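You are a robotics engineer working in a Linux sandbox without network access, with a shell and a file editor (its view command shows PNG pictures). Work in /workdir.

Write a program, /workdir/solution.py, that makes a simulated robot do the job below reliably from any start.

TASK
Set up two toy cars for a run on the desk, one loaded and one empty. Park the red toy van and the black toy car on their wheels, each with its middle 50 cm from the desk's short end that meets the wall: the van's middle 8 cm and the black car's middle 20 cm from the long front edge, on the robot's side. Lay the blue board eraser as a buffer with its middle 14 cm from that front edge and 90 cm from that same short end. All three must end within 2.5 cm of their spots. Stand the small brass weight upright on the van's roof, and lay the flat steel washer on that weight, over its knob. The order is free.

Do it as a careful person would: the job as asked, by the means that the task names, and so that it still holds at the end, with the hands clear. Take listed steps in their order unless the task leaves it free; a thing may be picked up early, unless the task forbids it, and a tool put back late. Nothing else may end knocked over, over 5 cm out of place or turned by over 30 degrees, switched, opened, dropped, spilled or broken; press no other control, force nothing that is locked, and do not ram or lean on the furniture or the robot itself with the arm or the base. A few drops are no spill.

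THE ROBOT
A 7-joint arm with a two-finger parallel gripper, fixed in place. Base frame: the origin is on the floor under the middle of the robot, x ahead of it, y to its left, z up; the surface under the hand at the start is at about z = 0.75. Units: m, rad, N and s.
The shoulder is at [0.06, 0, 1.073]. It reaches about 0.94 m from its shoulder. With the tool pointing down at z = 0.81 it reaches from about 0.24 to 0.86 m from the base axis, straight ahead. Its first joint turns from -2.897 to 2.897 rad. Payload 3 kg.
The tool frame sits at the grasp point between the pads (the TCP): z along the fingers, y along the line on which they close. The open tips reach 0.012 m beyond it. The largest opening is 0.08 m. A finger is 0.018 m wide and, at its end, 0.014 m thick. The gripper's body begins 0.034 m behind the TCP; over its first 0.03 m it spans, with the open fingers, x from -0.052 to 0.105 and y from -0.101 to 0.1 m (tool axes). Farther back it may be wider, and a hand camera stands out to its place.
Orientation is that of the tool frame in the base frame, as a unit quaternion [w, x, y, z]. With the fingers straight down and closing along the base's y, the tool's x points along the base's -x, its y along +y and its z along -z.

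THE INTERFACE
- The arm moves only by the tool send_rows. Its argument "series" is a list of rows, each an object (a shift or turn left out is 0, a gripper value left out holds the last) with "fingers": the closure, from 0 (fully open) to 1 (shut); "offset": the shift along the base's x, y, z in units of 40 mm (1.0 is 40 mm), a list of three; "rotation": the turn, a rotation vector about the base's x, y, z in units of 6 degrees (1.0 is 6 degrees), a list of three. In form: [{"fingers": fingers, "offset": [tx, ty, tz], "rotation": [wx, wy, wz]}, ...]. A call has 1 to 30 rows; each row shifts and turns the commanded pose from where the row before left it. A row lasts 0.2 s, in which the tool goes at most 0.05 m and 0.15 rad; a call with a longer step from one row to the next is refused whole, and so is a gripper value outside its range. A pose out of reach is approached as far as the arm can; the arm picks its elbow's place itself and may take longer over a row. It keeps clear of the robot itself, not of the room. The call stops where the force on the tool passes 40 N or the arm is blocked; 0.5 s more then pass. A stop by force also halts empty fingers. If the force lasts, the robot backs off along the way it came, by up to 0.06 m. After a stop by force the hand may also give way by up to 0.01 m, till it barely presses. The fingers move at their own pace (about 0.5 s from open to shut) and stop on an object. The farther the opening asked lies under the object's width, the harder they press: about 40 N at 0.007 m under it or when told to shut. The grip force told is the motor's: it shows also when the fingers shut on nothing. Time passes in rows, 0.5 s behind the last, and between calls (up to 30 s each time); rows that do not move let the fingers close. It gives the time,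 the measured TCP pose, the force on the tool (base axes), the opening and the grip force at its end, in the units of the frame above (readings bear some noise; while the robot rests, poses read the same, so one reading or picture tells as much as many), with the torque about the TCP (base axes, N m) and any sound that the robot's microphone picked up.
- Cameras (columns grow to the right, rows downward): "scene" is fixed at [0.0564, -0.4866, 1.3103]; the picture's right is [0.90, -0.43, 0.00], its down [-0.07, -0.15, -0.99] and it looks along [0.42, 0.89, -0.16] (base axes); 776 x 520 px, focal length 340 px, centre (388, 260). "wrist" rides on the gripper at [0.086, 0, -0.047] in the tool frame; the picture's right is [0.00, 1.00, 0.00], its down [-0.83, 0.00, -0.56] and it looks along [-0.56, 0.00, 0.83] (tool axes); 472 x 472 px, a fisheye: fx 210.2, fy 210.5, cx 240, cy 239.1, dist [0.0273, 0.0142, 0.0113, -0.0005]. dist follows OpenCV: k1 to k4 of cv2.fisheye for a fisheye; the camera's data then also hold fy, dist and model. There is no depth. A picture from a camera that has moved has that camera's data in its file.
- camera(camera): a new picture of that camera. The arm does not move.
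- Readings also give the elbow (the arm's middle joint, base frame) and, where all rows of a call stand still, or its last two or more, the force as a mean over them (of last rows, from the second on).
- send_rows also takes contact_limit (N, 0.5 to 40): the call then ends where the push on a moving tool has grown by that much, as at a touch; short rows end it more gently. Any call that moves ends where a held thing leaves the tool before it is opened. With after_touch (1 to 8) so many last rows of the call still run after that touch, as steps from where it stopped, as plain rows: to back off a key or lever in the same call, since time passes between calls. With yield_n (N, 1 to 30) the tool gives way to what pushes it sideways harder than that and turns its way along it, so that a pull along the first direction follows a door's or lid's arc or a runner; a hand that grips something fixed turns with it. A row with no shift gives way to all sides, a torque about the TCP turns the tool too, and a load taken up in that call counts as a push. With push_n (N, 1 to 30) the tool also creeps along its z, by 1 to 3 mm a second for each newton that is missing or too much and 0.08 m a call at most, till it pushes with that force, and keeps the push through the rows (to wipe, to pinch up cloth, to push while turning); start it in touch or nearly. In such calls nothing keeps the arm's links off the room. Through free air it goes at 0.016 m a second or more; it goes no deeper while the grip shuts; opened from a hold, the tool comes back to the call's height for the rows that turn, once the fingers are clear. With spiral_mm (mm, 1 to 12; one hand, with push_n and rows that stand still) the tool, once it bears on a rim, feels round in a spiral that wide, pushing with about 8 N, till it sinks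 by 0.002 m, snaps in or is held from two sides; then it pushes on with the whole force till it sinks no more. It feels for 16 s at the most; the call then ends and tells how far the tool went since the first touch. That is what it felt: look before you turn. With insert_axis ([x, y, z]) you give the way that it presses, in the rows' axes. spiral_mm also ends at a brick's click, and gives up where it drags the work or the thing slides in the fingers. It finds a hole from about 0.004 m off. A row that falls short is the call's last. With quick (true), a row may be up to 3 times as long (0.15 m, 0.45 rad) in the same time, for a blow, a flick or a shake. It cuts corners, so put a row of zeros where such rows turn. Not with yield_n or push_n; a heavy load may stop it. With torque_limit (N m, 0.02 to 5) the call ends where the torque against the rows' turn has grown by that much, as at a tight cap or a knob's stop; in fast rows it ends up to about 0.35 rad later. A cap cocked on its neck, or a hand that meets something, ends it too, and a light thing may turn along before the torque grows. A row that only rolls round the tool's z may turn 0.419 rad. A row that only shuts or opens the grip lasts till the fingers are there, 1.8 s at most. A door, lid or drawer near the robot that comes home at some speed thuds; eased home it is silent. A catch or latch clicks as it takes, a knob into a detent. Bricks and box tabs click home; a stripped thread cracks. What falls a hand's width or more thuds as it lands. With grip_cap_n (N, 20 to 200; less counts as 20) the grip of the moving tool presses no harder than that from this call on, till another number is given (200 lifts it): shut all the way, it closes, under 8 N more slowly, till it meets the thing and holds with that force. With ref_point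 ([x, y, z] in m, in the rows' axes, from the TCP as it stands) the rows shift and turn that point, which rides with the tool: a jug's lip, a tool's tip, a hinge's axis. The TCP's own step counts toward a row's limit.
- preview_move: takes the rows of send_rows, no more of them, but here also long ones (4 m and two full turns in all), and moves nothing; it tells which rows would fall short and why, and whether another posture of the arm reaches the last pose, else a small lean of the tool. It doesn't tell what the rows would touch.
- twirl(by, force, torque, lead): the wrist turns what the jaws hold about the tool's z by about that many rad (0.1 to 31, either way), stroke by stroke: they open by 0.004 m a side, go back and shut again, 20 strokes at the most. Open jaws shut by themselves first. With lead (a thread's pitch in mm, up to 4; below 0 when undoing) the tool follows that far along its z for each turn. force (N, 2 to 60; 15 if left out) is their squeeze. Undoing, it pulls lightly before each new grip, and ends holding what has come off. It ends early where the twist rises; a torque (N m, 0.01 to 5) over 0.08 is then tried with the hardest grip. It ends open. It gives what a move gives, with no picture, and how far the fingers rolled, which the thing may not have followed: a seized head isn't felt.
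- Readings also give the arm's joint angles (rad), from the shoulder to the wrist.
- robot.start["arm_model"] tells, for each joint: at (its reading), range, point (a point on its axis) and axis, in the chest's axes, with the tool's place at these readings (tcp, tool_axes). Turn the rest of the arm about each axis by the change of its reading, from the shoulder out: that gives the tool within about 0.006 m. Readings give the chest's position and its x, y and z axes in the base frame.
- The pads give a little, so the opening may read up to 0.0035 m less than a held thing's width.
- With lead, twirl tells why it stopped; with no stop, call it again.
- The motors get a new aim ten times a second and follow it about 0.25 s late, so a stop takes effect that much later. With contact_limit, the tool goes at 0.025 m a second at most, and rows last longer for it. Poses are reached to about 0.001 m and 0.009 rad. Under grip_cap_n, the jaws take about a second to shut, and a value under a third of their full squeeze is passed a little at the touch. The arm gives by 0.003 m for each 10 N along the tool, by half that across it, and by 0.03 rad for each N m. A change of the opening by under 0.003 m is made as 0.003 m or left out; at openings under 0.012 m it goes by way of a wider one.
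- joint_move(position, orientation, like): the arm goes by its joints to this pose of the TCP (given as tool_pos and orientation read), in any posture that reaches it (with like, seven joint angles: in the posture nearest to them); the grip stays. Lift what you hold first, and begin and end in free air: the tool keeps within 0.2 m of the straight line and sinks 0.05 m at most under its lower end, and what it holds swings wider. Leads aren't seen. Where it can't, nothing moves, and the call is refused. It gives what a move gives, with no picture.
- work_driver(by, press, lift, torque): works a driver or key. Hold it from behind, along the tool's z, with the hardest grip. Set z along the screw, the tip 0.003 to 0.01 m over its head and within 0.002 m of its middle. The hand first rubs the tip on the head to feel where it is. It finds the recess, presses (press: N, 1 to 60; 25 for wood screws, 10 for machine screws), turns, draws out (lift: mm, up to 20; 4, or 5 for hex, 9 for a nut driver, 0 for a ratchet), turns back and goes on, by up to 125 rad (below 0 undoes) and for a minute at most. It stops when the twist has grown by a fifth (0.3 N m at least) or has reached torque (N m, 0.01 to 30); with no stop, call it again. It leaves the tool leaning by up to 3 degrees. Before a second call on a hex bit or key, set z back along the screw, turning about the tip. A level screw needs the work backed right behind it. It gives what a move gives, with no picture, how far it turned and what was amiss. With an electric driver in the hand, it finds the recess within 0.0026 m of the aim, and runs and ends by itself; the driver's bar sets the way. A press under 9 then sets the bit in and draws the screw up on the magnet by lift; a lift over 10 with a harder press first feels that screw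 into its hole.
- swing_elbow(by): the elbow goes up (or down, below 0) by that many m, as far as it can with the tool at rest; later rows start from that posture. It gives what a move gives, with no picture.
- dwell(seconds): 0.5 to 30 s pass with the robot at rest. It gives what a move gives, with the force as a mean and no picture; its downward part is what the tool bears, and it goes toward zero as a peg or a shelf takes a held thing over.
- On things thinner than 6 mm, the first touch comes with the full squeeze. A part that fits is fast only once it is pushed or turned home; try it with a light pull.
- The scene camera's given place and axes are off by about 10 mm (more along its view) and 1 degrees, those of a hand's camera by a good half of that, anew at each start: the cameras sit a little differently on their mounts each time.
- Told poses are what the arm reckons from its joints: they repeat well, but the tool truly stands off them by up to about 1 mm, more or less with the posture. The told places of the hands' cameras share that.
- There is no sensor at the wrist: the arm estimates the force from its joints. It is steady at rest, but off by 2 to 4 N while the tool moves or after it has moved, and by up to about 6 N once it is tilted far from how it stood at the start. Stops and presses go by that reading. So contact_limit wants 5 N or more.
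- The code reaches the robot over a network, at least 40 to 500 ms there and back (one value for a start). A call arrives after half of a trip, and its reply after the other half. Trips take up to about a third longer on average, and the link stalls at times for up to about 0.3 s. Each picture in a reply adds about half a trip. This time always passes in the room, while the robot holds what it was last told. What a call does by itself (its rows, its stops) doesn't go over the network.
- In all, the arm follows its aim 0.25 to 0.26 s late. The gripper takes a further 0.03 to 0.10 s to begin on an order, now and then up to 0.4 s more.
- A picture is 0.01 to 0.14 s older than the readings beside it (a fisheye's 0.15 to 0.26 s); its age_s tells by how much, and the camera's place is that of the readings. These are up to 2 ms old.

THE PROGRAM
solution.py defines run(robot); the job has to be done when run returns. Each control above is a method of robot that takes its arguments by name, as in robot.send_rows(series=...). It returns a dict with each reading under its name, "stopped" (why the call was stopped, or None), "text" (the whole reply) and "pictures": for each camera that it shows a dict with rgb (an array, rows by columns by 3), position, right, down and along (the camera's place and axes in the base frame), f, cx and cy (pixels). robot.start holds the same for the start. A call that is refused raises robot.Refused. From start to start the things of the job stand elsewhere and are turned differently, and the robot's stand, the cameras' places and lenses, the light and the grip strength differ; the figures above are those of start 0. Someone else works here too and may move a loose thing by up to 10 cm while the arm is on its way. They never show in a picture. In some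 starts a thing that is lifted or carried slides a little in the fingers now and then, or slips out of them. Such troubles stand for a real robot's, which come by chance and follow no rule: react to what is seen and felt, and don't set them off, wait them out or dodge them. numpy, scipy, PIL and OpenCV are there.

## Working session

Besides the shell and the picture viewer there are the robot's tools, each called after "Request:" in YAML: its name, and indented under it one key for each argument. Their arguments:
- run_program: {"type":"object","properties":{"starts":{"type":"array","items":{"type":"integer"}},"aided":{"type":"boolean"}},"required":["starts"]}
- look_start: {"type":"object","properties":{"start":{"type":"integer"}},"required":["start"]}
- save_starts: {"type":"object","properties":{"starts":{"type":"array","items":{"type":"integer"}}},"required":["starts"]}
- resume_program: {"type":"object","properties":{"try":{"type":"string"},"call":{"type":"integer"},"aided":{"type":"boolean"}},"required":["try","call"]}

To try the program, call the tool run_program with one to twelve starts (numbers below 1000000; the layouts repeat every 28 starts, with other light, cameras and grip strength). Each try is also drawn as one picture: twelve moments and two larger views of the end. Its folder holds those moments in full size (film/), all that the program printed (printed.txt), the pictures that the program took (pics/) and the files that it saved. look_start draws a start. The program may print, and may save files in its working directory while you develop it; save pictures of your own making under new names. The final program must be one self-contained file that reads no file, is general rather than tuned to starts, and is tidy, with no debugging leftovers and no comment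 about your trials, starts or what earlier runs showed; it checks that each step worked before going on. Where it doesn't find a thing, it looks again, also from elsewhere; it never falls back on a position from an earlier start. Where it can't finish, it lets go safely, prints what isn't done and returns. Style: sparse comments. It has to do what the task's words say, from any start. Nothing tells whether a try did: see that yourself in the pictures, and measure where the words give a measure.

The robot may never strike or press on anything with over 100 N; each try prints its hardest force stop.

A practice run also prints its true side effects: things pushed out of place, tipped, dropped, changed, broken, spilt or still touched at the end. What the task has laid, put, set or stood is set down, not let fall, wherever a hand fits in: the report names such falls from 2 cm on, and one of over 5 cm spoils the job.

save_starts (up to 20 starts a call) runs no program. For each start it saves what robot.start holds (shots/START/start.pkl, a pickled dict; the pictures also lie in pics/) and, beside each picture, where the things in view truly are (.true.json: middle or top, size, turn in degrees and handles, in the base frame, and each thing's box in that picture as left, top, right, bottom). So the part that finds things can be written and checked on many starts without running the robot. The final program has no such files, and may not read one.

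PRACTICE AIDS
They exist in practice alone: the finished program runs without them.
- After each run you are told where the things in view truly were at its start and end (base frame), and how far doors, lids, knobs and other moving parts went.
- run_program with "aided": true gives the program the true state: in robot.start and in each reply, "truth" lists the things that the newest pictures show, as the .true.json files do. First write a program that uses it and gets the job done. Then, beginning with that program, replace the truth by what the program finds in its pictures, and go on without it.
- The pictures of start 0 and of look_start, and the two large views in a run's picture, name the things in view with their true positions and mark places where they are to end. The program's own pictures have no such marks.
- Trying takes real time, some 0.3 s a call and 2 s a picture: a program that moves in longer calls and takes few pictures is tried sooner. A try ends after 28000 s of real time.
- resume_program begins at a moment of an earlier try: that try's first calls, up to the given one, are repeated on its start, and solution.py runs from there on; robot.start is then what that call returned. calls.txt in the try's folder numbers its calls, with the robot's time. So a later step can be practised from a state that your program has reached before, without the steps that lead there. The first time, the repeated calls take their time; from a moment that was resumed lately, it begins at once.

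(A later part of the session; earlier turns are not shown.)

```bash
cd /workdir && sed -n 172,240p src/g_job.py; cat src/d_fit.py
```

```text
            if shown and not thing.aloft:
                seen = self.search(thing.name, [view], thing.xy, 0.05)
                if not seen or not seen.is_near(thing):
                    self.find(thing.name)

    def travel(self, pose):
        """Take the empty hand to a pose: up as far as needed, across and down."""
        arm = self.arm
        way = np.linspace(arm.pose, pose, 25)
        way[:, 2] = z = max(arm.place[2], pose[2])
        points = np.array([p[:3] + hand_points(arm.opening) @ attitude(*p[3:]).T for p in way])
        z += max(0, self.room.lift(self.room.heights(self.others(), 0.012), points).max() + 0.01)
        if z > 0.9 or np.linalg.norm(pose[:2] - arm.place[:2]) > 0.2 or overreaches(way[0], way[-1]):
            arm.cruise(np.r_[pose[:2], CRUISE, pose[3:]])
        else:
            if z > arm.place[2] + 0.002:
                arm.rise(z - arm.place[2], 0.02)
            arm.move(np.r_[pose[:2], z, pose[3:]], step=0.02)
        if abs(arm.place[2] - pose[2]) > 0.002:
            arm.move(pose, step=0.02)

    def is_free(self, pose, heights):
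        points = pose[:3] + hand_points(0.08) @ attitude(*pose[3:]).T
        return strain(pose[:3], *pose[3:]) == 0 and self.room.lift(heights, points) < 0

    def look_down(self, thing, yaw, tilt=0.0, aside=0.0, height=None):
        """A close picture from over the thing, with the hand turned as nearly to `yaw` as there is room for."""
        heights = self.room.heights(self.others(), 0.012)
        z = thing.place[2] + (height or (0.1 if thing.name in ROUND else 0.14))
        options = [(abs(turn) + abs(lean - tilt) + 2000 * up + 2000 * back, yaw + turn, lean, up, back)
                   for turn in range(-180, 180, 15) for lean in {0.0, tilt, 30.0, 45.0}
                   for up in (0, 0.03, 0.06, 0.12) for back in (0, 0.03, 0.06)]
        for _, angle, lean, up, back in sorted(options):
            pose = camera_over(thing.xy - (back + aside) * heading(angle), z + up, usable_yaw(angle, thing.xy), lean)
            if self.is_free(pose, heights):
                self.travel(pose)
                return self.arm.look()
        raise Mishap(f"there is no way to look at the {thing.name}")

    def sight(self, guess, view):
        van, views = self.things.get(VAN), [view]
        if guess.name in ROUND and is_over(van, guess.xy, 0.014):
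            van = fit(van, views, (0, 1, 3))
            van = self.things[VAN] = van if van.score > CLEAR_FIT * view.shows(van) else self.check(VAN)
            if guess.name == WASHER:
                views += [self.look_down(guess, van.yaw + turn, aside=0.07) for turn in (10, 180)]
        thing = measure(guess, views, van)
        if thing.name == WASHER and thing.aloft and thing.lean < 14 and shows_brass(views, thing, 0.004):
            self.things[WEIGHT] = standing(WEIGHT, thing.xy, 0, TOP + SIZE[VAN][2])
        return thing

    def examine(self, name):
        """The thing's pose from a close look; it is searched for where it has gone."""
        for _ in range(5):
            if name not in self.things:
                self.find(name)
            guess = self.things[name]
            grasps = self.grasps(guess)
            view = self.look_down(guess, *(grasps[0][0][3:] if grasps else [self.desk.yaw + 90]))
            lead = self.search(name, [view], guess.xy, 0.06) or guess
            if not lead.is_near(guess):
                self.note(lead)
                continue
            thing = self.sight(lead, view)
            if thing.score > CLEAR_FIT:
                return self.note(thing)
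            self.find(name)
        raise Mishap(f"the {name} could not be made out")

def disc(radius, z):
    return lifted(radius * heading(np.arange(0, 360, 12)).T, z)


def slab(length, width, radius, z, shift=0.0):
    core = np.array([length / 2 - radius, width / 2 - radius])
    rim = heading(np.arange(0.1, 360, 14.99)).T
    sides = corners(np.linspace(-core[0], core[0], 9), [-width / 2, width / 2], [0])[:, :2]
    ends = corners([-length / 2, length / 2], np.linspace(-core[1], core[1], 5), [0])[:, :2]
    return lifted(np.vstack([np.sign(rim) * core + radius * rim, sides, ends]) + [shift, 0], z)


# Convex parts about each thing's middle; -1 marks a hole.
SHAPE = {
    VAN: [(1, np.vstack([slab(0.073, 0.0255, 0.007, -0.009), slab(0.0755, 0.029, 0.007, -0.0037),
                         slab(0.036, 0.018, 0.003, 0.0115, -0.0135)]))],
    CAR: [(1, np.vstack([slab(0.074, 0.0273, 0.006, -0.007), slab(0.071, 0.0273, 0.006, 0.004),
                         slab(0.020, 0.020, 0.003, 0.0095)]))],
    ERASER: [(1, np.vstack([slab(0.109, 0.044, 0.002, -0.014), slab(0.109, 0.043, 0.006, 0.010)]))],
    WEIGHT: [(1, np.vstack([disc(0.0076, -0.0083), disc(0.0076, 0.002), disc(0.003, 0.0035)])),
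             (1, np.vstack([disc(0.0035, 0.005), disc(0.0052, 0.0067), disc(0.0035, 0.0084)]))],
    WASHER: [(1, np.vstack([disc(0.0119, -0.00125), disc(0.0119, 0.00125)])), (-1, disc(0.0062, 0.0006))],
}
ON_SIDE = 114  # roll of a car that lies on its side


class Thing:
    """A thing's pose: its middle, then yaw, pitch and roll in degrees."""

    def __init__(self, name, place, yaw=0.0, pitch=0.0, roll=0.0, score=0.0):
        self.name, self.score = name, score
        self.place = np.array(place, float)
        self.yaw, self.pitch, self.roll = yaw, pitch, roll
        self.axes = Rotation.from_euler("ZYX", [yaw, pitch, roll], degrees=True).as_matrix()
        self.xy = self.place[:2]
        self.lean = float(np.degrees(np.arccos(np.clip(self.axes[2, 2], -1, 1))))
        self.aloft = bool(self.place[2] > TOP + 0.02)

    def parts(self):
        return [(sign, self.place + points @ self.axes.T) for sign, points in SHAPE[self.name]]

    def points(self):
        return np.vstack([points for _, points in self.parts()])

    def distance(self, other):
        return np.linalg.norm(self.xy - other.xy)

    def is_near(self, other):
        """The same place, as far as a search by colour can tell; glare or a load may hide one end."""
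        across = abs((self.xy - other.xy) @ heading(other.yaw + 90))
        return across < 0.015 and self.distance(other) < max(0.015, SIZE[self.name][0] / 3)


def standing(name, xy, yaw=0.0, floor=TOP):
    return Thing(name, [*xy, floor + SIZE[name][2] / 2], yaw)


def best_of(things):
    return max(things, key=lambda thing: thing.score)


def silhouette(view, name):
    """High on the thing and low on what lies around it."""
    if name == WEIGHT:
        return likeness(view, name)
    if name == WASHER:
        return ramp(-view.red - view.yellow, -0.15, 0.5)
    return np.maximum(ramp(0.5 * np.abs(view.red) - view.yellow, 0.05, 0.4), ramp(view.light, -0.5, -1.0))


def outline(view, points):
    """Evenly spaced pixels on a convex part's outline, their outward directions and the outline's length."""
    hull = cv2.convexHull(view.project(points))[:, 0]
    hull = np.vstack([hull, hull[:1]])
    run = np.r_[0, np.cumsum(np.linalg.norm(np.diff(hull, axis=0), axis=1))]
    marks = np.linspace(0, run[-1], 64, endpoint=False)
    line = np.stack([np.interp(marks, run, hull[:, k]) for k in (0, 1)], 1)
    tangent = np.roll(line, -1, 0) - np.roll(line, 1, 0)
    return line, tangent[:, ::-1] * [1, -1] / np.maximum(np.linalg.norm(tangent, axis=1), 1e-6)[:, None], run[-1]


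def outline_contrast(view, image, thing, swell=0.0):
    """How sharply the picture changes across the thing's outline."""
    parts = [(sign, *outline(view, points)) for sign, points in thing.parts()]
    total = weight = 0
    for sign, line, outward, length in parts:
        shown = np.full(len(line), length)
        for _, other, normals, _ in parts:
            if other is not line and sign > 0:
                shown *= ramp((line @ normals.T - (other * normals).sum(1)).max(1), -1.0, 1.0)
        px = line + (np.array([-4, -2, -1, 1, 2, 4]) + sign * swell)[:, None, None] * outward
        values = ndimage.map_coordinates(image, [px[..., 1], px[..., 0]], order=1, cval=np.nan)
        total += sign * shown @ np.nan_to_num(np.array([1, 2, 3, -3, -2, -1]) / 6 @ values)
        weight += shown.sum()
    return total / weight


def fit(guess, views, free):
    """Move the guess till its outline lies on the pictures' edges; `free` picks from x, y, z, yaw, pitch, roll."""
    images = [np.where(v.clear > 0, silhouette(v, guess.name), np.nan) for v in views]
    start = np.r_[guess.place, guess.yaw, guess.pitch, guess.roll]
    units = np.diag([0.001, 0.001, 0.001, 3.0, 4.0, 4.0])[list(free)]

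    def posed(x, score=0.0):
        state = start + x[:-1] @ units
        return Thing(guess.name, state[:3], *state[3:], score)

    def cost(x):
        thing = posed(x)
        return 0.01 * x[-1] ** 2 - np.mean([outline_contrast(v, image, thing, x[-1]) for v, image in zip(views, images)])

    seeds = [np.r_[a, b, np.zeros(len(free) - 1)] for a in range(-6, 7, 2) for b in range(-6, 7, 2)]
    x = min(seeds, key=cost)
    for size in (1.5, 0.7):
        simplex = np.vstack([x, x + size * np.eye(len(x))])
        best = minimize(cost, x, method="Nelder-Mead", options=dict(initial_simplex=simplex, xatol=0.03, fatol=1e-4))
        x = best.x
    return posed(x, -best.fun)


def mean_over(name, views, thing, xs, ys, z):
    """How well a patch, given in the thing's own axes, has the colour of `name`."""
    points = thing.place + corners(xs, ys, [z])[None] @ thing.axes.T
    return float(np.mean([v.sample(likeness(v, name), points) for v in views]))


def shows_brass(views, thing, z):
    return mean_over(WEIGHT, views, thing, [-0.002, 0.002], [-0.002, 0.002], z) > 0.5


def facing(van, views):
    """The same van with its yaw toward its bonnet: the windscreen is neither red nor brass."""
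    ahead, behind = (sum(mean_over(name, views, van, s * np.linspace(0.005, 0.013, 5), [-0.005, 0, 0.005], 0.009)
                         for name in (VAN, WEIGHT)) for s in (1, -1))
    return van if ahead < behind else fit(standing(VAN, van.xy, van.yaw + 180), views, (0, 1, 3))


def is_over(block, xy, margin=0.0):
    return bool(block) and all(np.abs((xy - block.xy) @ block.axes[:2, :2]) < np.array(SIZE[block.name][:2]) / 2 + margin)


def measure(guess, views, van):
    """The pose that best explains close pictures of a thing near the guess."""
    name, xy = guess.name, guess.xy
    if name == WASHER:
        poses = [fit(standing(name, xy), views[:1], (0, 1))]
        if len(views) > 1:
            leans = ((0, 0), (25, 0), (-25, 0), (0, 25), (0, -25))
            free = best_of(fit(Thing(name, [*xy, TOP + z], 0, *lean), views, (0, 1, 2, 4, 5))
                           for z in (0.005, 0.022, 0.036) for lean in leans)
            poses = [free] if free.place[2] > TOP + 0.004 else poses
    elif name == WEIGHT:
        floor = TOP + SIZE[VAN][2] * is_over(van, xy)
        upright = fit(standing(name, xy, 0, floor), views, (0, 1))
        lying = best_of(fit(Thing(name, [*xy, floor + 0.008], turn, 90), views, (0, 1, 3)) for turn in range(0, 360, 45))
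        # A circle suits a lying weight fairly well, too.
        poses = [lying if lying.score > 0.8 * upright.score else upright]
    else:
        poses = [fit(standing(name, xy + shift * heading(guess.yaw), guess.yaw + turn), views, (0, 1, 3))
                 for shift in np.linspace(-0.25, 0.25, 5) * SIZE[name][0] for turn in (-6, 0, 6)]
    return facing(best_of(poses), views) if name == VAN else best_of(poses)
```

```bash
cd /workdir && cat src/a_view.py src/c_spot.py src/e_room.py
```

```text
"""Park two toy cars and an eraser on the desk, and load the van with a weight and a washer."""
import itertools

import cv2
import numpy as np
from scipy import ndimage
from scipy.optimize import least_squares, minimize
from scipy.sparse import csr_matrix
from scipy.sparse.csgraph import dijkstra
from scipy.spatial.transform import Rotation

TOP = 0.75
TIP = 0.012
LENS = np.array([0.0857, 0.0, -0.0467])


def heading(deg):
    return np.array([np.cos(np.radians(deg)), np.sin(np.radians(deg))])


def bearing(vec):
    return float(np.degrees(np.arctan2(vec[1], vec[0])))


def wrap(deg, about=0.0, period=360.0):
    return (deg - about + period / 2) % period - period / 2 + about


def attitude(yaw, tilt=0.0, cant=0.0):
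    """Tool axes: the camera looks toward `yaw`, `tilt` leans the hand that way and `cant` to the side."""
    return Rotation.from_euler("ZXY", [yaw, cant, tilt], degrees=True).as_matrix() @ np.diag([-1.0, 1.0, -1.0])


def from_quaternion(q):
    return Rotation.from_quat([q[1], q[2], q[3], q[0]]).as_matrix()


def corners(xs, ys, zs):
    return np.array(list(itertools.product(xs, ys, zs)), float)


def lifted(xy, z):
    xy = np.asarray(xy, float)
    return np.concatenate([xy, np.broadcast_to(z, xy.shape[:-1])[..., None]], -1)


def blur(image, sigma):
    return cv2.GaussianBlur(image, (0, 0), sigma)


def ramp(x, zero, one):
    return np.clip((x - zero) / (one - zero), 0, 1)


def grid(centre, half_x, half_y, step, yaw=0.0):
    """Points of a level raster; columns run along `yaw`."""
    nx, ny = round(half_x / step), round(half_y / step)
    a, b = np.meshgrid(np.arange(-nx, nx + 1) * step, np.arange(-ny, ny + 1) * step)
    return np.asarray(centre[:2]) + a[..., None] * heading(yaw) + b[..., None] * heading(yaw + 90)


class View:
    """A wrist picture. `mount` is the shared correction of the camera's place and turn."""

    def __init__(self, picture, reading, mount, shift):
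        self.rgb = blur(picture["rgb"].astype(np.float32), 0.6)
        self.focal = np.array([picture["f"], picture["fy"]])
        self.centre = np.array([picture["cx"], picture["cy"]])
        self.dist = np.asarray(picture["dist"], float)
        axes = np.array([picture["right"], picture["down"], picture["along"]]).T
        self.told_axes = Rotation.from_matrix(axes).as_matrix()
        self.told_place = picture["position"] + shift
        self.mount = mount
        self.tcp = np.array(reading["tool_pos"])
        self.tool = from_quaternion(reading["orientation"])
        self.opening = reading["gripper_width"]
        self.clear = self.find_clear()
        self.classify()

    def pose(self, mount=None):
        mount = self.mount if mount is None else mount
        return (self.told_place + self.told_axes @ mount[:3],
                self.told_axes @ Rotation.from_rotvec(mount[3:]).as_matrix())

    def distort(self, angle):
        return angle * (1 + angle ** 2 * np.polyval(self.dist[::-1], angle ** 2))

    def project(self, points):
        place, axes = self.pose()
        d = (points - place) @ axes
        r = np.maximum(np.hypot(d[..., 0], d[..., 1]), 1e-9)
        scale = self.distort(np.arctan2(r, d[..., 2])) / r
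        return (self.centre + self.focal * d[..., :2] * scale[..., None]).astype(np.float32)

    def rays(self, pixels):
        d = (pixels - self.centre) / self.focal
        r = np.maximum(np.linalg.norm(d, axis=-1), 1e-9)
        angles = np.linspace(0, 1.6, 800)
        angle = np.interp(r, self.distort(angles), angles)
        return lifted(d * (np.sin(angle) / r)[..., None], np.cos(angle))

    def land(self, rays, z=TOP, mount=None):
        place, axes = self.pose(mount)
        d = rays @ axes.T
        return place[:2] + d[..., :2] * ((z - place[2]) / np.minimum(d[..., 2], -1e-3))[..., None]

    def sample(self, image, points):
        px = self.project(points)
        return cv2.remap(image, px[..., 0], px[..., 1], cv2.INTER_LINEAR)

    def shows(self, thing):
        """What share of the thing lies in plain view."""
        return self.sample(self.clear, thing.points()[None]).mean()

    def find_clear(self):
        """1 where the picture shows the room, 0 on the hand and outside the lens's circle."""
        rows, cols = self.rgb.shape[:2]
        mask = np.zeros((rows, cols), np.uint8)
        cv2.circle(mask, tuple(int(c) for c in self.centre), int(1.12 * self.focal[0]), 1, -1)
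        mask[:3] = mask[:, :3] = mask[:, -3:] = 0
        pad = 0.002 if self.mount.any() else 0.009
        for side in (-1, 1):
            inner = self.opening / 2 - pad
            finger = np.vstack([
                corners([-0.009 - pad, 0.009 + pad], side * (inner + np.array([0, 0.015 + 2 * pad])), [TIP + pad, -0.008]),
                corners([-0.011 - pad, 0.011 + pad], side * (inner + np.array([0, 0.030 + 2 * pad])), [-0.022, -0.036])])
            outline = cv2.convexHull(self.project(self.tcp + finger @ self.tool.T))
            cv2.fillConvexPoly(mask, outline.astype(np.int32), 0)
        edge = corners([0.022], np.linspace(-0.11, 0.11, 23), [-0.034 + pad])
        line = self.project(self.tcp + edge @ self.tool.T)
        cv2.fillPoly(mask, [np.vstack([line, [cols, line[-1, 1]], [cols, rows], [0, rows], [0, line[0, 1]]]).astype(np.int32)], 0)
        return mask.astype(np.float32)

    def classify(self):
        """Colours are taken relative to the desk's wood, which evens out light and colour cast."""
        log = np.log(self.rgb + 8)
        red, blue = log[..., 0] - log[..., 1], log[..., 1] - log[..., 2]
        usable = (self.clear > 0) & (self.rgb.max(-1) < 250) & (self.rgb[..., 0] > 90)
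        woody = usable & (red > 0.08) & (red < 0.42) & (blue > 0.08) & (blue < 0.45)
        wood = np.median(log[woody], 0) if woody.sum() > 500 else np.log([208.0, 170.0, 136.0])
        self.log = log
        self.light = log[..., 1] - wood[1]
        self.red = red - (wood[0] - wood[1])
        self.yellow = blue - (wood[1] - wood[2])
        self.warmth = ((self.rgb[..., 0] - self.rgb[..., 2]) / (np.exp(wood[0]) - np.exp(wood[2]))).astype(np.float32)
        self.glare = blur((ramp(self.light, 0.0, 0.15) * ramp(self.warmth, 0.7, 0.35)).astype(np.float32), 8)
        self.plain = (ramp(np.abs(self.red), 0.3, 0.2) * ramp(np.abs(self.yellow), 0.4, 0.3)
                      * ramp(self.light, -0.7, -0.5)).astype(np.float32)


def grain(view, points, step):
    """The fine pattern of the desk's top in a raster, and where it can be trusted."""
    ok = view.sample(view.clear * view.plain, lifted(points, TOP)) > 0.9
    place = view.pose()[0]
    ok &= np.linalg.norm(points - place[:2], axis=-1) < 1.3 * (place[2] - TOP)
    ok = cv2.erode(ok.astype(np.uint8), np.ones((7, 7), np.uint8)) > 0
    grey = view.sample(view.log.mean(-1), lifted(points, TOP))
    fine = blur(grey, 0.0008 / step) - blur(grey, 0.0035 / step)
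    return fine / np.sqrt(blur(fine * fine, 0.012 / step) + 1e-5), ok


def match_patches(a, b, size, search):
    """Pixel pairs that show the same wood, each with the sharpness of its match."""
    (fine_a, ok_a), (fine_b, ok_b) = a, b
    whole = cv2.erode((ok_a & ok_b).astype(np.uint8), np.ones((2 * size + 1,) * 2, np.uint8))
    far = size + search
    found = []
    for r, c in np.argwhere(whole[far:-far:size, far:-far:size]) * size + far:
        score = cv2.matchTemplate(fine_b[r - far:r + far + 1, c - far:c + far + 1],
                                  fine_a[r - size:r + size + 1, c - size:c + size + 1], cv2.TM_CCOEFF_NORMED)
        _, best, _, (i, j) = cv2.minMaxLoc(score)
        if best < 0.4 or min(i, j) == 0 or max(i, j) == 2 * search:
            continue
        s = score[j - 1:j + 2, i - 1:i + 2]
        cross = (s[0, 2] + s[2, 0] - s[0, 0] - s[2, 2]) / 4
        curve = np.array([[2 * s[1, 1] - s[1, 0] - s[1, 2], cross], [cross, 2 * s[1, 1] - s[0, 1] - s[2, 1]]])
        values, vectors = np.linalg.eigh(curve)
        if values[0] > 1e-4:
            shift = np.linalg.solve(curve, [(s[1, 2] - s[1, 0]) / 2, (s[2, 1] - s[0, 1]) / 2])
            weight = vectors * np.sqrt(values / values[1]) @ vectors.T * best
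            found.append(([c, r], [c + i - search, r + j - search] + np.clip(shift, -1, 1), weight))
    return found


def calibrate(views, points, step, on_top):
    """Find how the camera sits on its mount from the wood seen with the hand turned different ways."""
    mount = views[0].mount
    spread = np.array([0.006] * 3 + [0.012] * 3)
    origin, along, across = points[0, 0], points[0, 1] - points[0, 0], points[1, 0] - points[0, 0]
    for size, search, scale in ((24, 26, 0.003), (18, 8, 0.001), (14, 3, 0.0004), (14, 3, 0.0003)):
        rasters = [(fine, ok & on_top) for fine, ok in (grain(v, points, step) for v in views)]
        pairs = []
        for i, j in itertools.combinations(range(len(views)), 2):
            found = match_patches(rasters[i], rasters[j], size, search)
            if found:
                at_i, at_j, weight = (np.array(x) for x in zip(*found))
                rays = [views[k].rays(views[k].project(lifted(origin + at[:, :1] * along + at[:, 1:] * across, TOP)))
                        for k, at in ((i, at_i), (j, at_j))]
                pairs.append((views[i], views[j], *rays, weight @ np.array([along, across]) / step))

        def misfit(m):
            gaps = [np.einsum("nij,nj->ni", w, a.land(ra, TOP, m) - b.land(rb, TOP, m)).ravel()
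                    for a, b, ra, rb, w in pairs]
            return np.concatenate(gaps + [m / spread * scale])

        mount[:] = least_squares(misfit, mount, loss="cauchy", f_scale=scale, x_scale=spread).x
VAN, CAR, ERASER, WEIGHT, WASHER = "red van", "black car", "eraser", "brass weight", "washer"
SIZE = {VAN: (0.076, 0.030, 0.024), CAR: (0.076, 0.030, 0.020), ERASER: (0.110, 0.045, 0.028),
        WEIGHT: (0.016, 0.016, 0.0167), WASHER: (0.024, 0.024, 0.0025)}
CARS, ROUND = (VAN, CAR), (WEIGHT, WASHER)


def likeness(view, name):
    """For each pixel, how well its colour suits the thing."""
    if name == VAN:
        return ramp(view.red, 0.2, 0.55)
    if name == ERASER:
        return ramp(view.red, -0.35, -0.6) * ramp(view.yellow, -0.25, -0.45)
    if name == WEIGHT:
        return ramp(view.yellow - 1.5 * np.clip(view.red, -0.2, 0.5), 0.0, 0.45) * ramp(view.warmth, 0.3, 0.6)
    grey = ramp(view.warmth, 0.75, 0.2)
    if name == WASHER:
        return grey
    tinted = np.maximum(ramp(view.yellow, -0.42, -0.58), ramp(view.red, 0.3, 0.6))
    return grey * (0.3 + 0.7 * ramp(view.light, -0.3, -0.8)) * (1 - tinted)


def fuse(views, images, points, z, most=1.6):
    """The images laid on a level raster, steep sights without glare counting most; NaN where none sees it."""
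    total, weight = 0, 0
    for view, image in zip(views, images):
        place = view.pose()[0]
        slant = np.linalg.norm(points - place[:2], axis=-1) / (place[2] - z)
        layers = np.dstack([image, view.clear, view.glare]).astype(np.float32)
        value, clear, glare = np.moveaxis(view.sample(layers, lifted(points, z)), -1, 0)
        w = (clear > 0.99) * (slant < most) * ramp(glare, 1.02, 0.0) ** 3 / (0.5 + slant ** 2) ** 2
        total, weight = total + w * value, weight + w
    return np.where(weight > 0, total / np.maximum(weight, 1e-9), np.nan).astype(np.float32)


def average(image, region):
    return cv2.filter2D(image, -1, (region / region.sum()).astype(np.float32), borderType=cv2.BORDER_REPLICATE)


def match_block(image, step, length, width, yaw):
    a, b = np.moveaxis(grid([0, 0], 0.07, 0.07, step, -yaw), -1, 0)
    inside = (np.abs(a) < length / 2 - 0.002) & (np.abs(b) < width / 2 - 0.002)
    halves = [average(image, inside & (a * s >= 0)) for s in (-1, 1)]
    sides = [average(image, (np.abs(a) < length / 2) & (np.abs(b * s - width / 2 - 0.007) < 0.004)) for s in (-1, 1)]
    ends = average(image, (np.abs(np.abs(a) - length / 2 - 0.007) < 0.004) & (np.abs(b) < width / 2))
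    return (np.minimum(*halves) + sum(halves)) / 3 - 0.5 * np.maximum(*sides) - 0.25 * sum(sides) - 0.5 * ends


def match_round(image, step, name):
    a, b = np.moveaxis(grid([0, 0], 0.022, 0.022, step), -1, 0)
    r = np.hypot(a, b)
    sectors = [a * x + b * y > 0.7 * r for x, y in map(heading, range(0, 360, 45))]
    if name == WEIGHT:
        around = np.sort([average(image, s & (r > 0.012) & (r < 0.02)) for s in sectors], 0)
        return average(image, r < 0.0075) - 0.7 * around[-1] - 0.7 * around[-3]
    ring = np.array([average(image, s & (r > 0.0075) & (r < 0.011)) for s in sectors])
    around = np.array([average(image, s & (r > 0.0135) & (r < 0.017)) for s in sectors])
    return np.minimum(ring.min(0) - average(image, r < 0.005), np.sort(ring - around, 0)[2])


def sprawling(mask, step):
    """Where the mask belongs to a patch much too long for the weight, such as a measuring tape."""
    labels, _ = ndimage.label(ndimage.binary_dilation(mask, iterations=round(0.004 / step)))
    lengths = [step * np.hypot(*labels[box].shape) for box in ndimage.find_objects(labels)]
    return np.r_[0, lengths][labels] > 0.07


def spot(name, views, points, allowed, floor=TOP):
    """The likeliest place for the thing on a raster."""
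    along = points[0, 1] - points[0, 0]
    step = np.linalg.norm(along)
    level = floor + (0.85 if name in (ERASER, WASHER) else 0.55) * SIZE[name][2]
    image = fuse(views, [likeness(v, name) for v in views], points, level)
    seen = cv2.erode(np.isfinite(image).astype(np.uint8), np.ones((9, 9), np.uint8)) > 0
    image = np.nan_to_num(image)
    if name == WEIGHT:
        seen &= ~sprawling(image > 0.6, step)
    if name in ROUND:
        yaws, scores = [0], match_round(image, step, name)[None]
    else:
        yaws = np.arange(0, 180, 7.5)
        scores = np.array([match_block(image, step, *SIZE[name][:2], yaw) for yaw in yaws])
    best = np.where(allowed & seen, scores.max(0), -1)
    row, col = np.unravel_index(best.argmax(), best.shape)
    yaw = yaws[scores[:, row, col].argmax()] + bearing(along)
    return Thing(name, [*points[row, col], floor + SIZE[name][2] / 2], yaw, score=float(best[row, col]))
CELL = 0.004
CLUTTER = 0.025
HEADROOM = 0.006
CARRY = 0.012
CRUISE = 0.975
RIM = 0.032  # width of the desk's rounded front edge


def span(a, b, step):
    return np.linspace(a, b, int(np.ceil(abs(b - a) / step)) + 1)


def hand_points(opening):
    """Points on the underside of the hand and the wrist, in tool axes."""
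    parts = [corners([-0.032, 0, 0.032], span(-0.102, 0.102, 0.016), [-0.034]),
             corners([-0.032, 0.032], span(-0.102, 0.102, 0.03), [-0.07, -0.1]),
             corners(span(0.05, 0.105, 0.015), [-0.016, 0, 0.016], [-0.034]),
             corners([-0.052], span(-0.05, 0.05, 0.02), [-0.055, -0.1]),
             disc(0.05, -0.13)[::2], disc(0.085, -0.17)[::2], disc(0.065, -0.22)[::2], disc(0.055, -0.28)[::2]]
    for side in (-1, 1):
        parts.append(corners([-0.009, 0, 0.009], side * (opening / 2 + np.array([0, 0.007, 0.014])), [TIP]))
        parts.append(corners([-0.011, 0, 0.011], [side * (opening / 2 + 0.026)], [-0.015]))
    return np.vstack(parts)


def strain(place, yaw, tilt, reserve=0.0):
    """By how many metres a tool pose asks too much of the arm's length or of its last joint; 0 in reach."""
    along = attitude(yaw, tilt)[:, 2]
    wrist = place - 0.207 * along
    radial = np.arctan2(wrist[..., 1], wrist[..., 0])
    arm = wrist - lifted(0.06 * np.stack([np.cos(radial), np.sin(radial)], -1), 1.073)
    length = np.hypot(arm @ along, np.linalg.norm(np.cross(arm, along), axis=-1) - 0.088)
    twist = np.abs(yaw - np.degrees(radial) - 45) - 160
    return np.maximum(length + reserve - 0.708, 0) + np.maximum(0.3 - length, 0) + 0.002 * np.maximum(twist, 0)


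def overreaches(start, end):
    """Whether the straight way between two poses asks more of the arm than its ends do."""
    strains = [strain(pose[:3], *pose[3:]) for pose in np.linspace(start, end, 25)]
    return max(strains) > max(strains[0], strains[-1]) + 0.001


class Room:
    """Heights over the desk: its clutter as surveyed, and the job's things as last seen."""

    def __init__(self, desk, views):
        self.desk = desk
        self.points = grid(desk.point(0.76, 0.28), 0.76, 0.44, CELL, desk.yaw)
        self.origin = desk.coords(self.points[0, 0])
        self.u, self.v = np.moveaxis(desk.coords(self.points), -1, 0)
        wood = [ramp(np.abs(v.red), 0.2, 0.1) * ramp(np.abs(v.yellow), 0.3, 0.15) * v.plain for v in views]
        clutter = ~(fuse(views, wood, self.points, TOP + 0.003, 2.0) > 0.25) & (self.v > RIM + 0.004) & (self.u > 0.04)
        may_rise = ndimage.binary_dilation(clutter, iterations=3) | (self.v > 0.5)
        self.fixed = np.maximum(np.where(clutter, CLUTTER, -1), self.carve(views, may_rise)).astype(np.float32)

    def carve(self, views, may_rise):
        """Tall things are dark: keep the places in the air that look dark from every side."""
        darks = [cv2.morphologyEx((v.light < -0.45).astype(np.float32), cv2.MORPH_CLOSE, np.ones((9, 9))) for v in views]
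        levels = np.arange(0.05, 0.2, 0.01)
        solid = []
        for level in levels:
            seen = dark = 0
            for view, image in zip(views, darks):
                value, clear = np.moveaxis(view.sample(np.dstack([image, view.clear]), lifted(self.points, TOP + level)), -1, 0)
                seen, dark = seen + (clear > 0.99), dark + (clear > 0.99) * value
            solid.append((seen >= 3) & (dark > 0.85 * seen) & may_rise & (self.v > 0.1))
        labels, _ = ndimage.label(ndimage.binary_opening(np.array(solid), np.ones((3, 3, 3))))
        # A small patch afloat is only where dark things line up.
        real = np.bincount(labels.ravel()) >= 150
        real[labels[0]] = True
        return np.where(real[labels] & (labels > 0), levels[:, None, None] + 0.01, -1).max(0)

    def erase(self, thing):
        """Take one of the job's things out of the fixed clutter."""
        self.fixed[self.footprint(thing, 0.005)] = -1
        clutter = self.fixed > 0
        self.fixed[self.footprint(thing, 0.014) & ~ndimage.binary_opening(clutter, np.ones((3, 3)))] = -1

    def cells(self, xy):
        at = np.rint((self.desk.coords(xy) - self.origin) / CELL).astype(int)
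        return np.clip(at[..., 1], 0, self.u.shape[0] - 1), np.clip(at[..., 0], 0, self.u.shape[1] - 1)

    def footprint(self, thing, margin=0.0):
        mask = np.zeros(self.u.shape, np.uint8)
        rows, cols = self.cells(thing.points())
        cv2.fillConvexPoly(mask, cv2.convexHull(np.stack([cols, rows], 1).astype(np.int32)), 1)
        return cv2.distanceTransform(1 - mask, cv2.DIST_L2, 5) * CELL <= margin

    def heights(self, things, margin):
        heights = self.fixed.copy()
        for thing in things:
            area = self.footprint(thing)
            heights[area] = np.maximum(heights[area], thing.points()[:, 2].max() - TOP)
        reach = np.linalg.norm(grid([0, 0], margin, margin, CELL), axis=-1) <= margin + CELL / 4
        return cv2.dilate(heights, reach.astype(np.uint8))

    def lift(self, heights, points):
        """How far these points would have to rise to clear everything."""
        return (heights[self.cells(points)] + HEADROOM - (points[..., 2] - TOP)).max(-1)

    def route(self, things, body, start, end, rolls):
        """Tool poses that take the hand and its load low over the desk, from just above `start` to above `end`."""
        yaw, tilt = start[3:]
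        above = max(0, start[2] + (body @ attitude(yaw, tilt)[2]).min() - TOP)
        place = start[:3] - [0, 0, above]
        step = 2 * CELL
        here, there = self.desk.coords(place), self.desk.coords(end)
        low = np.floor((np.minimum(np.minimum(here, there) - 0.15, [9, 0.04]) - here) / step)
        high = np.ceil((np.maximum(here, there) + 0.15 - here) / step)
        lattice = here + step * np.stack(np.meshgrid(np.arange(low[0], high[0] + 1), np.arange(low[1], high[1] + 1)), -1)
        xy, v = self.desk.corner + lattice @ self.desk.axes, lattice[..., 1]
        turns = round((end[3] - yaw) / 15)
        yaws = yaw + 15.0 * np.arange(min(turns, 0) - 6, max(turns, 0) + 7)
        maps = [np.pad(self.heights(things, margin), 100, mode="edge") for margin in (0.004, 0.016)]
        row, col = np.rint((lattice[0, 0] - self.origin)[::-1] / CELL).astype(int) + 100
        lifts = np.full((2, len(yaws), *v.shape), CARRY)
        costs = np.zeros(lifts.shape[1:])
        for k, angle in enumerate(yaws):
            points = body @ attitude(angle, tilt).T
            shifts = np.rint(points[:, :2] @ self.desk.axes.T / CELL).astype(int) + [col, row]
            for (c, r), z in zip(shifts, points[:, 2] + place[2] - TOP):
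                for lift, heights in zip(lifts[:, k], maps):
                    np.maximum(lift, heights[r:r + 2 * len(v):2, c:c + 2 * v.shape[1]:2] + HEADROOM - z, out=lift)
            askew = abs(np.sin(np.radians(angle - self.desk.yaw))) * rolls
            costs[k] = 1 + askew + (6 + 6 * askew) * ramp(v, 0.085, 0.03) + 3000 * strain(lifted(xy, place[2]), angle, tilt)
        first = (6 - min(turns, 0), -int(low[1]), -int(low[0]))
        lifts[0][first] = CARRY + above
        extra = (lifts - CARRY) / 0.02
        costs += 4 * extra[0] + extra[0] ** 2 + 1.5 * extra[1]
        last = (first[0] + turns, *np.rint((there - lattice[0, 0])[::-1] / step).astype(int))
        k, r, c = cheapest_way(costs, first, last)
        way = np.column_stack([xy[r, c], ndimage.maximum_filter1d(lifts[0][k, r, c], 5), yaws[k]])
        way = np.vstack([way[:1], ndimage.uniform_filter1d(way, 3, axis=0), [*end[:2], way[-1, 2], end[3]]])
        way[0, 2] = way[1, 2]
        return np.column_stack([way + [0, 0, place[2], 0], np.full(len(way), tilt)])


def cheapest_way(costs, first, last):
    """Indices of the cheapest chain of neighbouring cells through layers of cost."""
    index = np.arange(costs.size).reshape(costs.shape)
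    links = [(index[:-1], index[1:], 1.5), (index[:, :-1], index[:, 1:], 1.0), (index[:, :, :-1], index[:, :, 1:], 1.0),
             (index[:, :-1, :-1], index[:, 1:, 1:], 1.42), (index[:, :-1, 1:], index[:, 1:, :-1], 1.42)]
    a, b, length = (np.concatenate([np.broadcast_to(link[i], link[0].shape).ravel() for link in links]) for i in range(3))
    graph = csr_matrix((length * (costs.flat[a] + costs.flat[b]), (a, b)), (costs.size,) * 2)
    previous = dijkstra(graph, directed=False, indices=index[last], return_predecessors=True)[1]
    chain = [index[first]]
    while chain[-1] != index[last]:
        chain.append(previous[chain[-1]])
    return np.unravel_index(chain, costs.shape)
```

```bash
cd /workdir && cp good_028.py solution.py && cat devhook.py dev.py tmp/p1.py; ls runs; diff <(cat tmp/src_028/*.py) <(cat src/*.py)
```

```text
import sys as _sys, pickle as _pickle, traceback as _tb, time as _time
_real_run = run
_NAMES = {'red van':'red toy van','black car':'black toy car','eraser':'board eraser','brass weight':'twenty gram weight','washer':'washer'}
class _Spy:
    def __init__(s, robot):
        s._r = robot; s.start = robot.start; s.Refused = robot.Refused; s.log = []; s.T = {}; s.last = robot.start; s.n = 0; s.job = None; s.maxf = 0
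        for t in robot.start.get('truth', []): s.T[t['name']] = t
    def __getattr__(s, k):
        f = getattr(s._r, k)
        def g(**kw):
            r = f(**kw); s.n += 1
            for t in r.get('truth', []): s.T[t['name']] = t
            if k == 'camera':
                st = [x.name for x in _tb.extract_stack() if x.name in _TR]
                a = s.job.arm
                s.log.append(dict(tag='/'.join(st[-3:]), pic=r['pictures']['wrist'], truth=r.get('truth', []), all=dict(s.T), pos=s.last['tool_pos'], quat=s.last['orientation'], w=s.last['gripper_width'], yaw=a.yaw, tilt=a.tilt, call=s.n, t=s.last['time_s']))
            elif 'tool_pos' in r:
                s.last = r
                if r['stopped'] and 'as much as was asked' not in r['stopped']: print('      stop#%d' % s.n, r['stopped'][:90], r['tool_pos'], r['wrist_force'], r['gripper_width'])
                elif r['stopped']: print('      touch#%d' % s.n, [x.name for x in _tb.extract_stack() if x.name in _TR][-1:], 'z%.1f' % ((r['tool_pos'][2] - TOP) * 1000), r['wrist_force'])
                if 'out of reach' in r['text'] and k == 'send_rows': print('      REACH#%d' % s.n, r['tool_pos'], r['joint angles'])
                for key in r:
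                    if 'sound' in key or 'hear' in key: print('      SOUND#%d' % s.n, r[key])
            return r
        return g
_TR = 'learn_desk survey find examine sight pick carry set_down release put_aside park load_van crown_weight thread let_go right recheck glance'.split()
def _fmt(x):
    if isinstance(x, Thing):
        s = '%s(%.4f %.4f %.4f y%.0f l%.0f s%.2f)' % (x.name, *x.place, x.yaw, x.lean, x.score)
        T = _spy.T.get(_NAMES[x.name])
        if T: s += '[err %s y%.0f tl%d]' % (np.round((x.place - T['centre']) * 1000, 1), wrap(x.yaw - T['yaw']) * (x.name not in ROUND), T['tilt'])
        return s
    if isinstance(x, np.ndarray): return np.array2string(x, precision=4, suppress_small=True) if x.size < 7 else ''
    if isinstance(x, (list, tuple)): return '' if len(x) and isinstance(x[0], View) else '(' + ' '.join(map(_fmt, x[:3])) + ')'
    if isinstance(x, View): return ''
    if isinstance(x, Hold): return x.name
    return '%.4g' % x if isinstance(x, float) else str(x)
def _trace(k):
    f = getattr(Job, k)
    def g(self, *a, **kw):
        _spy.job = self; n = _spy.n
        try: r = f(self, *a, **kw)
        except Exception as e:
            print('  #%d-%d %s %s RAISED %r' % (n, _spy.n, k, _fmt(a[0]) if a else '', e)); raise
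        r2 = r
        if isinstance(r, Hold): r2 = r.middle
        if k == 'is_still' and r or k == 'search' and r and len(a) > 2 and np.linalg.norm(r.xy - a[2]) < 0.015: return r
        print('  #%d-%d t%.0f p%d %s %s -> %s | %s w%.4f' % (n, _spy.n, _spy.last['time_s'], len(_spy.log), k, (a[0].name if isinstance(a[0], (Thing, Hold)) else _fmt(a[0])) if a else '', _fmt(r2), _fmt(self.arm.pose) if k in ('pick', 'carry', 'release') else '', self.arm.opening), '%.0fN' % self.arm.reading['finger_force'] if k in ('pick', 'carry') else '')
        return r
    setattr(Job, k, g)
for _k in 'learn_desk search find sight pick carry release put_aside is_still'.split():
    if hasattr(Job, _k): _trace(_k)
_seat = Hold.slide
def _s2(self, view):
    r = _seat(self, view); T = _spy.T.get('washer'); print('      slide %.1f mid' % (r * 1000), np.round(self.middle * 1000, 1), T and np.round((T['centre'] - view.tcp) @ view.tool * 1000, 1)); return r
Hold.slide = _s2
_lg = Job.let_go
def _l2(self):
    if _sys.exc_info()[0] not in (None, Mishap): print(_tb.format_exc())
    _lg(self)
Job.let_go = _l2
_wk = Job.work
def _w2(self):
    try: _wk(self)
    except Exception: print('  ' + _tb.format_exc().replace('\n', '\n  ')); raise
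Job.work = _w2
_route = Room.route
def _r2(self, *a):
    W = _route(self, *a); uv = self.desk.coords(W[:, :2]); w = W - [0, 0, a[2][2], 0, 0]
    if 'in_the_way' in [x.name for x in _tb.extract_stack()]: return W
    print('      route', ' '.join('(%.2f %.2f h%.0f y%.0f)' % (*uv[i], w[i, 2] * 1000, w[i, 3]) for i in np.linspace(0, len(w) - 1, 7).astype(int)), 'maxlift %.0f n%d' % (w[:, 2].max() * 1000, (w[:, 2] > CARRY + 0.004).sum())); return W
Room.route = _r2
def run(robot):
    global _spy
    _spy = _Spy(robot); o = _sys.stdout; _sys.stdout = open('out.txt', 'w'); t = _time.process_time()
    try: _real_run(_spy)
    except Exception: print(_tb.format_exc())
    finally:
        j = _spy.job
        _sys.stdout.close(); _sys.stdout = o
        if j is not None and j.desk is not None:
            _pickle.dump(dict(log=_spy.log, mount=j.arm.mount, shift=np.median(j.arm.shifts[:12], 0), desk=(j.desk.corner, j.desk.yaw), fixed=j.room and j.room.fixed), open('dev.pkl', 'wb'))
        L = open('out.txt').read().splitlines()
        print(' / '.join(l for l in L if not l.startswith(' '))[-300:], 't%.0f calls %d pics %d cpu %.0f' % (_spy.last['time_s'], _spy.n, len(_spy.log), _time.process_time() - t))
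import pickle,cv2,numpy as np,glob
def load(r): return pickle.load(open(glob.glob(f'runs/{r}*/log.pkl')[0],'rb'))
def proj(p,X):
    d=(np.asarray(X,float)-p['position'])@np.array([p['right'],p['down'],p['along']]).T
    r=np.hypot(d[...,0],d[...,1]);t=np.arctan2(r,d[...,2]);k=p['dist'];t2=t*t
    s=t*(1+t2*(k[0]+t2*(k[1]+t2*(k[2]+t2*k[3]))))/np.maximum(r,1e-9)
    return np.stack([p['cx']+p['f']*s*d[...,0],p['cy']+p['fy']*s*d[...,1]],-1)
def crop(im,c,h,n=300): return cv2.resize(cv2.getRectSubPix(np.ascontiguousarray(im[:,:,::-1]),(2*h,2*h),(float(c[0]),float(c[1]))),(n,n),interpolation=cv2.INTER_CUBIC)
def sheet(ims,k,f='tmp/w.png'):
    ims=list(ims)
    while len(ims)%k: ims.append(np.zeros_like(ims[0]))
    cv2.imwrite(f,np.vstack([np.hstack(ims[i:i+k]) for i in range(0,len(ims),k)]))
def deskframe(e):
    D=e['all']['oak desk']; a=np.radians(D['yaw']);v=np.array([np.cos(a),np.sin(a)]);u=np.array([np.sin(a),-np.cos(a)])
    return np.array(D['centre'][:2])-v*D['size'][0]/2-u*D['size'][1]/2,u,v
def src(*names):
    g={}
    exec(''.join(open(f).read()+'\n\n' for f in sorted(glob.glob('src/*.py'))),g); return g
def mkview(S,e,m): return S['View'](e['pic'],dict(tool_pos=e['pos'],orientation=e['quat'],gripper_width=e['w']),m,e.get('shift',np.zeros(3)))
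import os
def runs(pat='00[589]*'):
    for d in sorted(glob.glob('runs/'+pat)):
        r=os.path.basename(d); f=glob.glob(f'tmp/mount_{r}.pkl') or glob.glob(f'tmp/mount_{r[:3]}.pkl')
        if os.path.exists(d+'/log.pkl') and f:
            L=pickle.load(open(d+'/log.pkl','rb'))
            from scipy.spatial.transform import Rotation
            sh=np.median([e['pos']+Rotation.from_quat(np.roll(e['quat'],-1)).apply([0.0857,0,-0.0467])-e['pic']['position'] for e in L[:13]],0)
            for e in L: e['shift']=sh
            yield r,L,pickle.load(open(f[0],'rb'))
NAMES={'red van':'red toy van','black car':'black toy car','eraser':'board eraser','brass weight':'twenty gram weight','washer':'washer'}
np.set_printoptions(suppress=True,precision=2,linewidth=200)
def overlay(S,v,things,h=None,n=300,cue=None):
    c=v.project(things[0].place)
    if h is None: h=int(max(np.abs(v.project(p)-c).max() for _,p in things[0].parts())*1.35)+3
    src=v.rgb if cue is None else np.dstack([cue*255]*3)
    im=crop(np.clip(src,0,255).astype(np.uint8),c,h,n)
    for t,col in zip(things,((0,255,0),(255,0,255),(255,255,0))):
        for _,p in t.parts():
            q=cv2.convexHull(v.project(p))[:,0]; q=((q-c+h-0.5+0.5)*n/(2*h)-0.5)
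            for a,b in zip(q,np.roll(q,1,0)):
                for s in np.arange(0,1,8/max(8,np.linalg.norm(a-b))): cv2.circle(im,tuple(int(x) for x in a+(b-a)*s),1,col,-1)
    return im
def truthing(S,n,T): return S['standing'](n,T['centre'][:2],T['yaw'],T['foot_top_z'][0] if T['foot_top_z'][0]>0.76 else 0.75)
def devruns(pat):
    for d in sorted(glob.glob('runs/'+pat)):
        if os.path.exists(d+'/dev.pkl'):
            D=pickle.load(open(d+'/dev.pkl','rb'))
            for e in D['log']: e['shift']=D['shift']
            yield os.path.basename(d),D
def heat(H,K=2):
    im=cv2.applyColorMap(np.clip(H/0.2*255,0,255).astype(np.uint8),cv2.COLORMAP_JET); im[H<0]=255
    return cv2.resize(im,None,fx=K,fy=K,interpolation=cv2.INTER_NEAREST)[::-1].copy()
def surveys(pat='0*'):
    for r,L,m in runs('009*'):
        c,u,v=deskframe(L[0]); yield r,[e for e in L if e['tag']=='survey'],m,c
    for r,D in devruns(pat): yield r,[e for e in D['log'] if e['tag'].startswith('learn')],D['mount'],D['desk'][0]
import json
def cleanrun(S,r):
    "pictures of a run without the dev hook: list of (call, picture, reading)"
    from scipy.spatial.transform import Rotation
    fs=sorted(glob.glob('runs/%s/pics/*wrist.png'%r),key=lambda f:int(os.path.basename(f).split('_')[0]))
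    calls=[0]+[int(l.split()[0]) for l in open('runs/%s/calls.txt'%r) if l.strip().endswith('camera')]
    M=np.array([[0,1,0],[-0.829,0,-0.5592],[-0.5592,0,0.829]]).T
    out=[]
    for c,f in zip(calls,fs):
        p=json.load(open(f[:-3]+'json')); p={k:np.array(v) if isinstance(v,list) else v for k,v in p.items()}; p['rgb']=cv2.imread(f)[:,:,::-1]
        R=Rotation.from_matrix(np.array([p['right'],p['down'],p['along']]).T@M.T)
        out.append((c,p,dict(tool_pos=p['position']-R.apply(S['LENS']),orientation=np.roll(R.as_quat(),1),gripper_width=0.08)))
    return out
def replay(S,r,n_end=None):
    "a Job after learn_desk, fed with the pictures of a run"
    P=cleanrun(S,r); job=S['Job'].__new__(S['Job']); job.things={}; job.done=set(); job.room=None; mount=np.zeros(6); it=iter(P[1:])
    mk=lambda e: S['View'](e[1],e[2],mount,np.zeros(3))
    class A: pass
    job.arm=A(); job.arm.place=P[0][2]['tool_pos']; job.arm.robot=A(); job.arm.robot.start={'pictures':{'wrist':None}}; job.arm.look=lambda p=None: mk(P[0])
    job.seen=[]
    def over(*a): job.seen.append(mk(next(it))); return job.seen[-1]
    job.overlook=over; job.learn_desk(); job.P=P; job.mk=mk; job.mount=mount
    return job
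import sys; sys.path.insert(0,'.')
from dev import *
S=src(); globals().update({k:v for k,v in S.items() if k[0]!='_' and k not in ('np','cv2')})
def sets(pat):
    for r,D in devruns(pat):
        L=[e for e in D['log'] if e['tag']=='posture']; last=None
        for k in range(0,len(L)-3,4):
            n,p,y,ro=L[k]['pose']
            if last is not None and np.linalg.norm(p-last)<0.001: continue
            last=p
            yield r,Thing(n,p,y,0,ro),[mkview(S,e,D['mount']) for e in L[k:k+4]]
if __name__=='__main__':
    ims=[]
    for i,(r,t,V) in enumerate(sets(sys.argv[1])):
        if str(i) in sys.argv[2].split(','):
            ims+=[overlay(S,v,[t],n=260) for v in V[1:]]; cv2.putText(ims[-1],'%d r%d'%(i,t.roll),(5,20),0,0.7,(0,255,0),2)
    sheet(ims,6)
003_start0
004_start0
005_start0
006_start0
007_start0
008_start1
008_start2
008_start6
008_start8
009_start10
009_start12
009_start13
009_start14
009_start16
009_start23
009_start3
009_start5
010_start0
010_start1
010_start2
010_start3
011_start0
011_start1
011_start2
011_start3
012_start0
012_start4
012_start5
012_start6
013_start0
013_start4
013_start5
013_start7
014_start12
014_start13
014_start14
014_start15
014_start8
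014_start9
015_start18
015_start20
015_start21
015_start23
015_start26
015_start27
016_start23
017_start11
017_start17
017_start23
018_start17
019_start17
020_start5
021_start29
021_start47
021_start50
022_start5
023_start5
024_start17
025_start30
025_start31
025_start34
025_start38
025_start44
025_start52
025_start53
025_start56
026_start11208
026_start14009
026_start16811
026_start19612
026_start22413
026_start25214
026_start2804
026_start5605
026_start8407
027_start16811
028_start28015
028_start29053
028_start30090
028_start31128
028_start32165
028_start33203
028_start34242
028_start35279
028_start36299
028_start37334
029_start29053
029_start30090
029_start32165
030_start33203
031_start16811
031_start29053
031_start34242
032_start35279
033_start35279
29,31c29,31
< def attitude(yaw, tilt=0.0):
<     """Tool axes: the camera looks toward `yaw`, and `tilt` leans the hand that way."""
<     return Rotation.from_euler("ZY", [yaw, tilt], degrees=True).as_matrix() @ np.diag([-1.0, 1.0, -1.0])
---
> def attitude(yaw, tilt=0.0, cant=0.0):
>     """Tool axes: the camera looks toward `yaw`, `tilt` leans the hand that way and `cant` to the side."""
>     return Rotation.from_euler("ZXY", [yaw, cant, tilt], degrees=True).as_matrix() @ np.diag([-1.0, 1.0, -1.0])
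265c265
< ROUND = (WEIGHT, WASHER)
---
> CARS, ROUND = (VAN, CAR), (WEIGHT, WASHER)
369a370
> ON_SIDE = 114  # roll of a car that lies on its side
520c521
<     """Points on the underside of the hand, in tool axes."""
---
>     """Points on the underside of the hand and the wrist, in tool axes."""
525c526
<              disc(0.05, -0.13)[::2], disc(0.085, -0.17)[::2]]
---
>              disc(0.05, -0.13)[::2], disc(0.085, -0.17)[::2], disc(0.065, -0.22)[::2], disc(0.055, -0.28)[::2]]
532c533
< def strain(place, yaw, tilt):
---
> def strain(place, yaw, tilt, reserve=0.0):
540c541
<     return np.maximum(length - 0.708, 0) + np.maximum(0.3 - length, 0) + 0.002 * np.maximum(twist, 0)
---
>     return np.maximum(length + reserve - 0.708, 0) + np.maximum(0.3 - length, 0) + 0.002 * np.maximum(twist, 0)
668a670
>         self.cant = 0.0
696c698
<         axes = Rotation.from_matrix([self.axes] + [attitude(*pose[3:]) for pose in path[1:]])
---
>         axes = Rotation.from_matrix([self.axes] + [attitude(*pose[3:], self.cant) for pose in path[1:]])
750c752
<         self.name, self.opening = thing.name, opening
---
>         self.name, self.lean, self.opening = thing.name, thing.lean, opening
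768a771,775
>     def levelling(self, tilt):
>         """The cant that makes a car held by its ends lie level."""
>         along = attitude(0, tilt) @ self.axes[:, 0]
>         return -np.degrees(np.arctan(along[2] / along[1])) if self.name in CARS else 0.0
> 
778a786,787
> # Carried this high, a slipping thing drops clear of the fingers instead of jamming under them.
> CLEARANCE = {VAN: 0.022, CAR: 0.020, ERASER: 0.019, WEIGHT: 0.0, WASHER: 0.0}
802c811
<     width = SIZE[thing.name][1]
---
>     length, width, _ = SIZE[thing.name]
805c814
<         ways = [(tilt / 30 + 60 * abs(slide) + 2 * (abs(slide) > 0.2 * SIZE[thing.name][0]), thing.yaw + turn, tilt, slide, width)
---
>         ways = [(tilt / 30 + 60 * abs(slide) + 2 * (abs(slide) > 0.2 * length), thing.yaw + turn, tilt, slide, width)
807,809c816,822
<         if thing.name != ERASER:
<             ways += [(5 + tilt / 30, thing.yaw + turn, tilt, 0.0, SIZE[thing.name][0])
<                      for turn in (90, 270) for tilt in (0.0, 30.0)]
---
>         if thing.lean > 45:
>             # Held by its ends, a toppled car rolls toward its wheels as the hand leans forward.
>             ways = [(5 + cost, *rest) for cost, *rest in ways]
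>             ways += [(4 + tilt / 5, thing.yaw + turn, tilt, 0.0, length) for turn in (90, 270) for tilt in (-20.0, -10.0)
>                      if heading(thing.yaw + turn) @ thing.axes[:2, 2] < 0.3]
>         elif thing.name in CARS:
>             ways += [(5 + tilt / 30, thing.yaw + turn, tilt, 0.0, length) for turn in (90, 270) for tilt in (0.0, 30.0)]
963c976
<     def look_down(self, thing, yaw, tilt=0.0, aside=0.0):
---
>     def look_down(self, thing, yaw, tilt=0.0, aside=0.0, height=None):
966c979
<         z = thing.place[2] + (0.1 if thing.name in ROUND else 0.14)
---
>         z = thing.place[2] + (height or (0.1 if thing.name in ROUND else 0.14))
1013a1027,1028
>         elif name in CARS and thing.lean > 45:
>             tips = TOP + 0.002
1074c1089
<         return self.room.route(self.beside(hold.name), hold.body(), start, end, hold.name in (VAN, CAR))
---
>         return self.room.route(self.beside(hold.name), hold.body(), start, end, hold.name in CARS)
1078a1094
>         poses[:, 2] = np.maximum(poses[:, 2], hold.pose(end[:2], TOP + CLEARANCE[hold.name], arm.yaw, arm.tilt)[2])
1098a1115
>         arm.cant = 0.0
1104c1121
<         arm.load = None
---
>         arm.load, arm.cant = None, 0.0
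1179c1196
<         """The tool pose for the nearest bare place off the lane; a lying weight is turned upright in it."""
---
>         """The tool pose for the nearest bare place off the lane; a toppled thing is turned toward upright in it."""
1181,1183c1198,1203
<         lying = name == WEIGHT and hold.axes[0, 2] > 0.8
<         tilt = 52.0 if lying else arm.tilt
<         if name in GOAL:
---
>         tilt, yaws = arm.tilt, [self.desk.yaw + 90]
>         if name != WASHER and hold.lean > 45 and tilt < -3:
>             # From its roof, a car gets to its wheels by way of its side.
>             tilt = min(52, tilt + 180 - ON_SIDE) if hold.lean > 145 else 52
>             yaws = yaws if name in CARS else self.desk.yaw + np.array([0, 90, 135, 180])
>         elif name in GOAL:
1186,1187d1205
<         else:
<             yaws = self.desk.yaw + np.array([0, 90, 135, 180] if lying else [90])
1199c1217
<             price[(room.lift(tight, points) > 0) | (inside < RIM + 0.006) | (strain(tcp, yaw, tilt) > 0)] = np.inf
---
>             price[(room.lift(tight, points) > 0) | (inside < RIM + 0.006) | (strain(tcp, yaw, tilt, 0.025) > 0)] = np.inf
1209a1228
>             self.arm.cant = hold.levelling(pose[4])
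```

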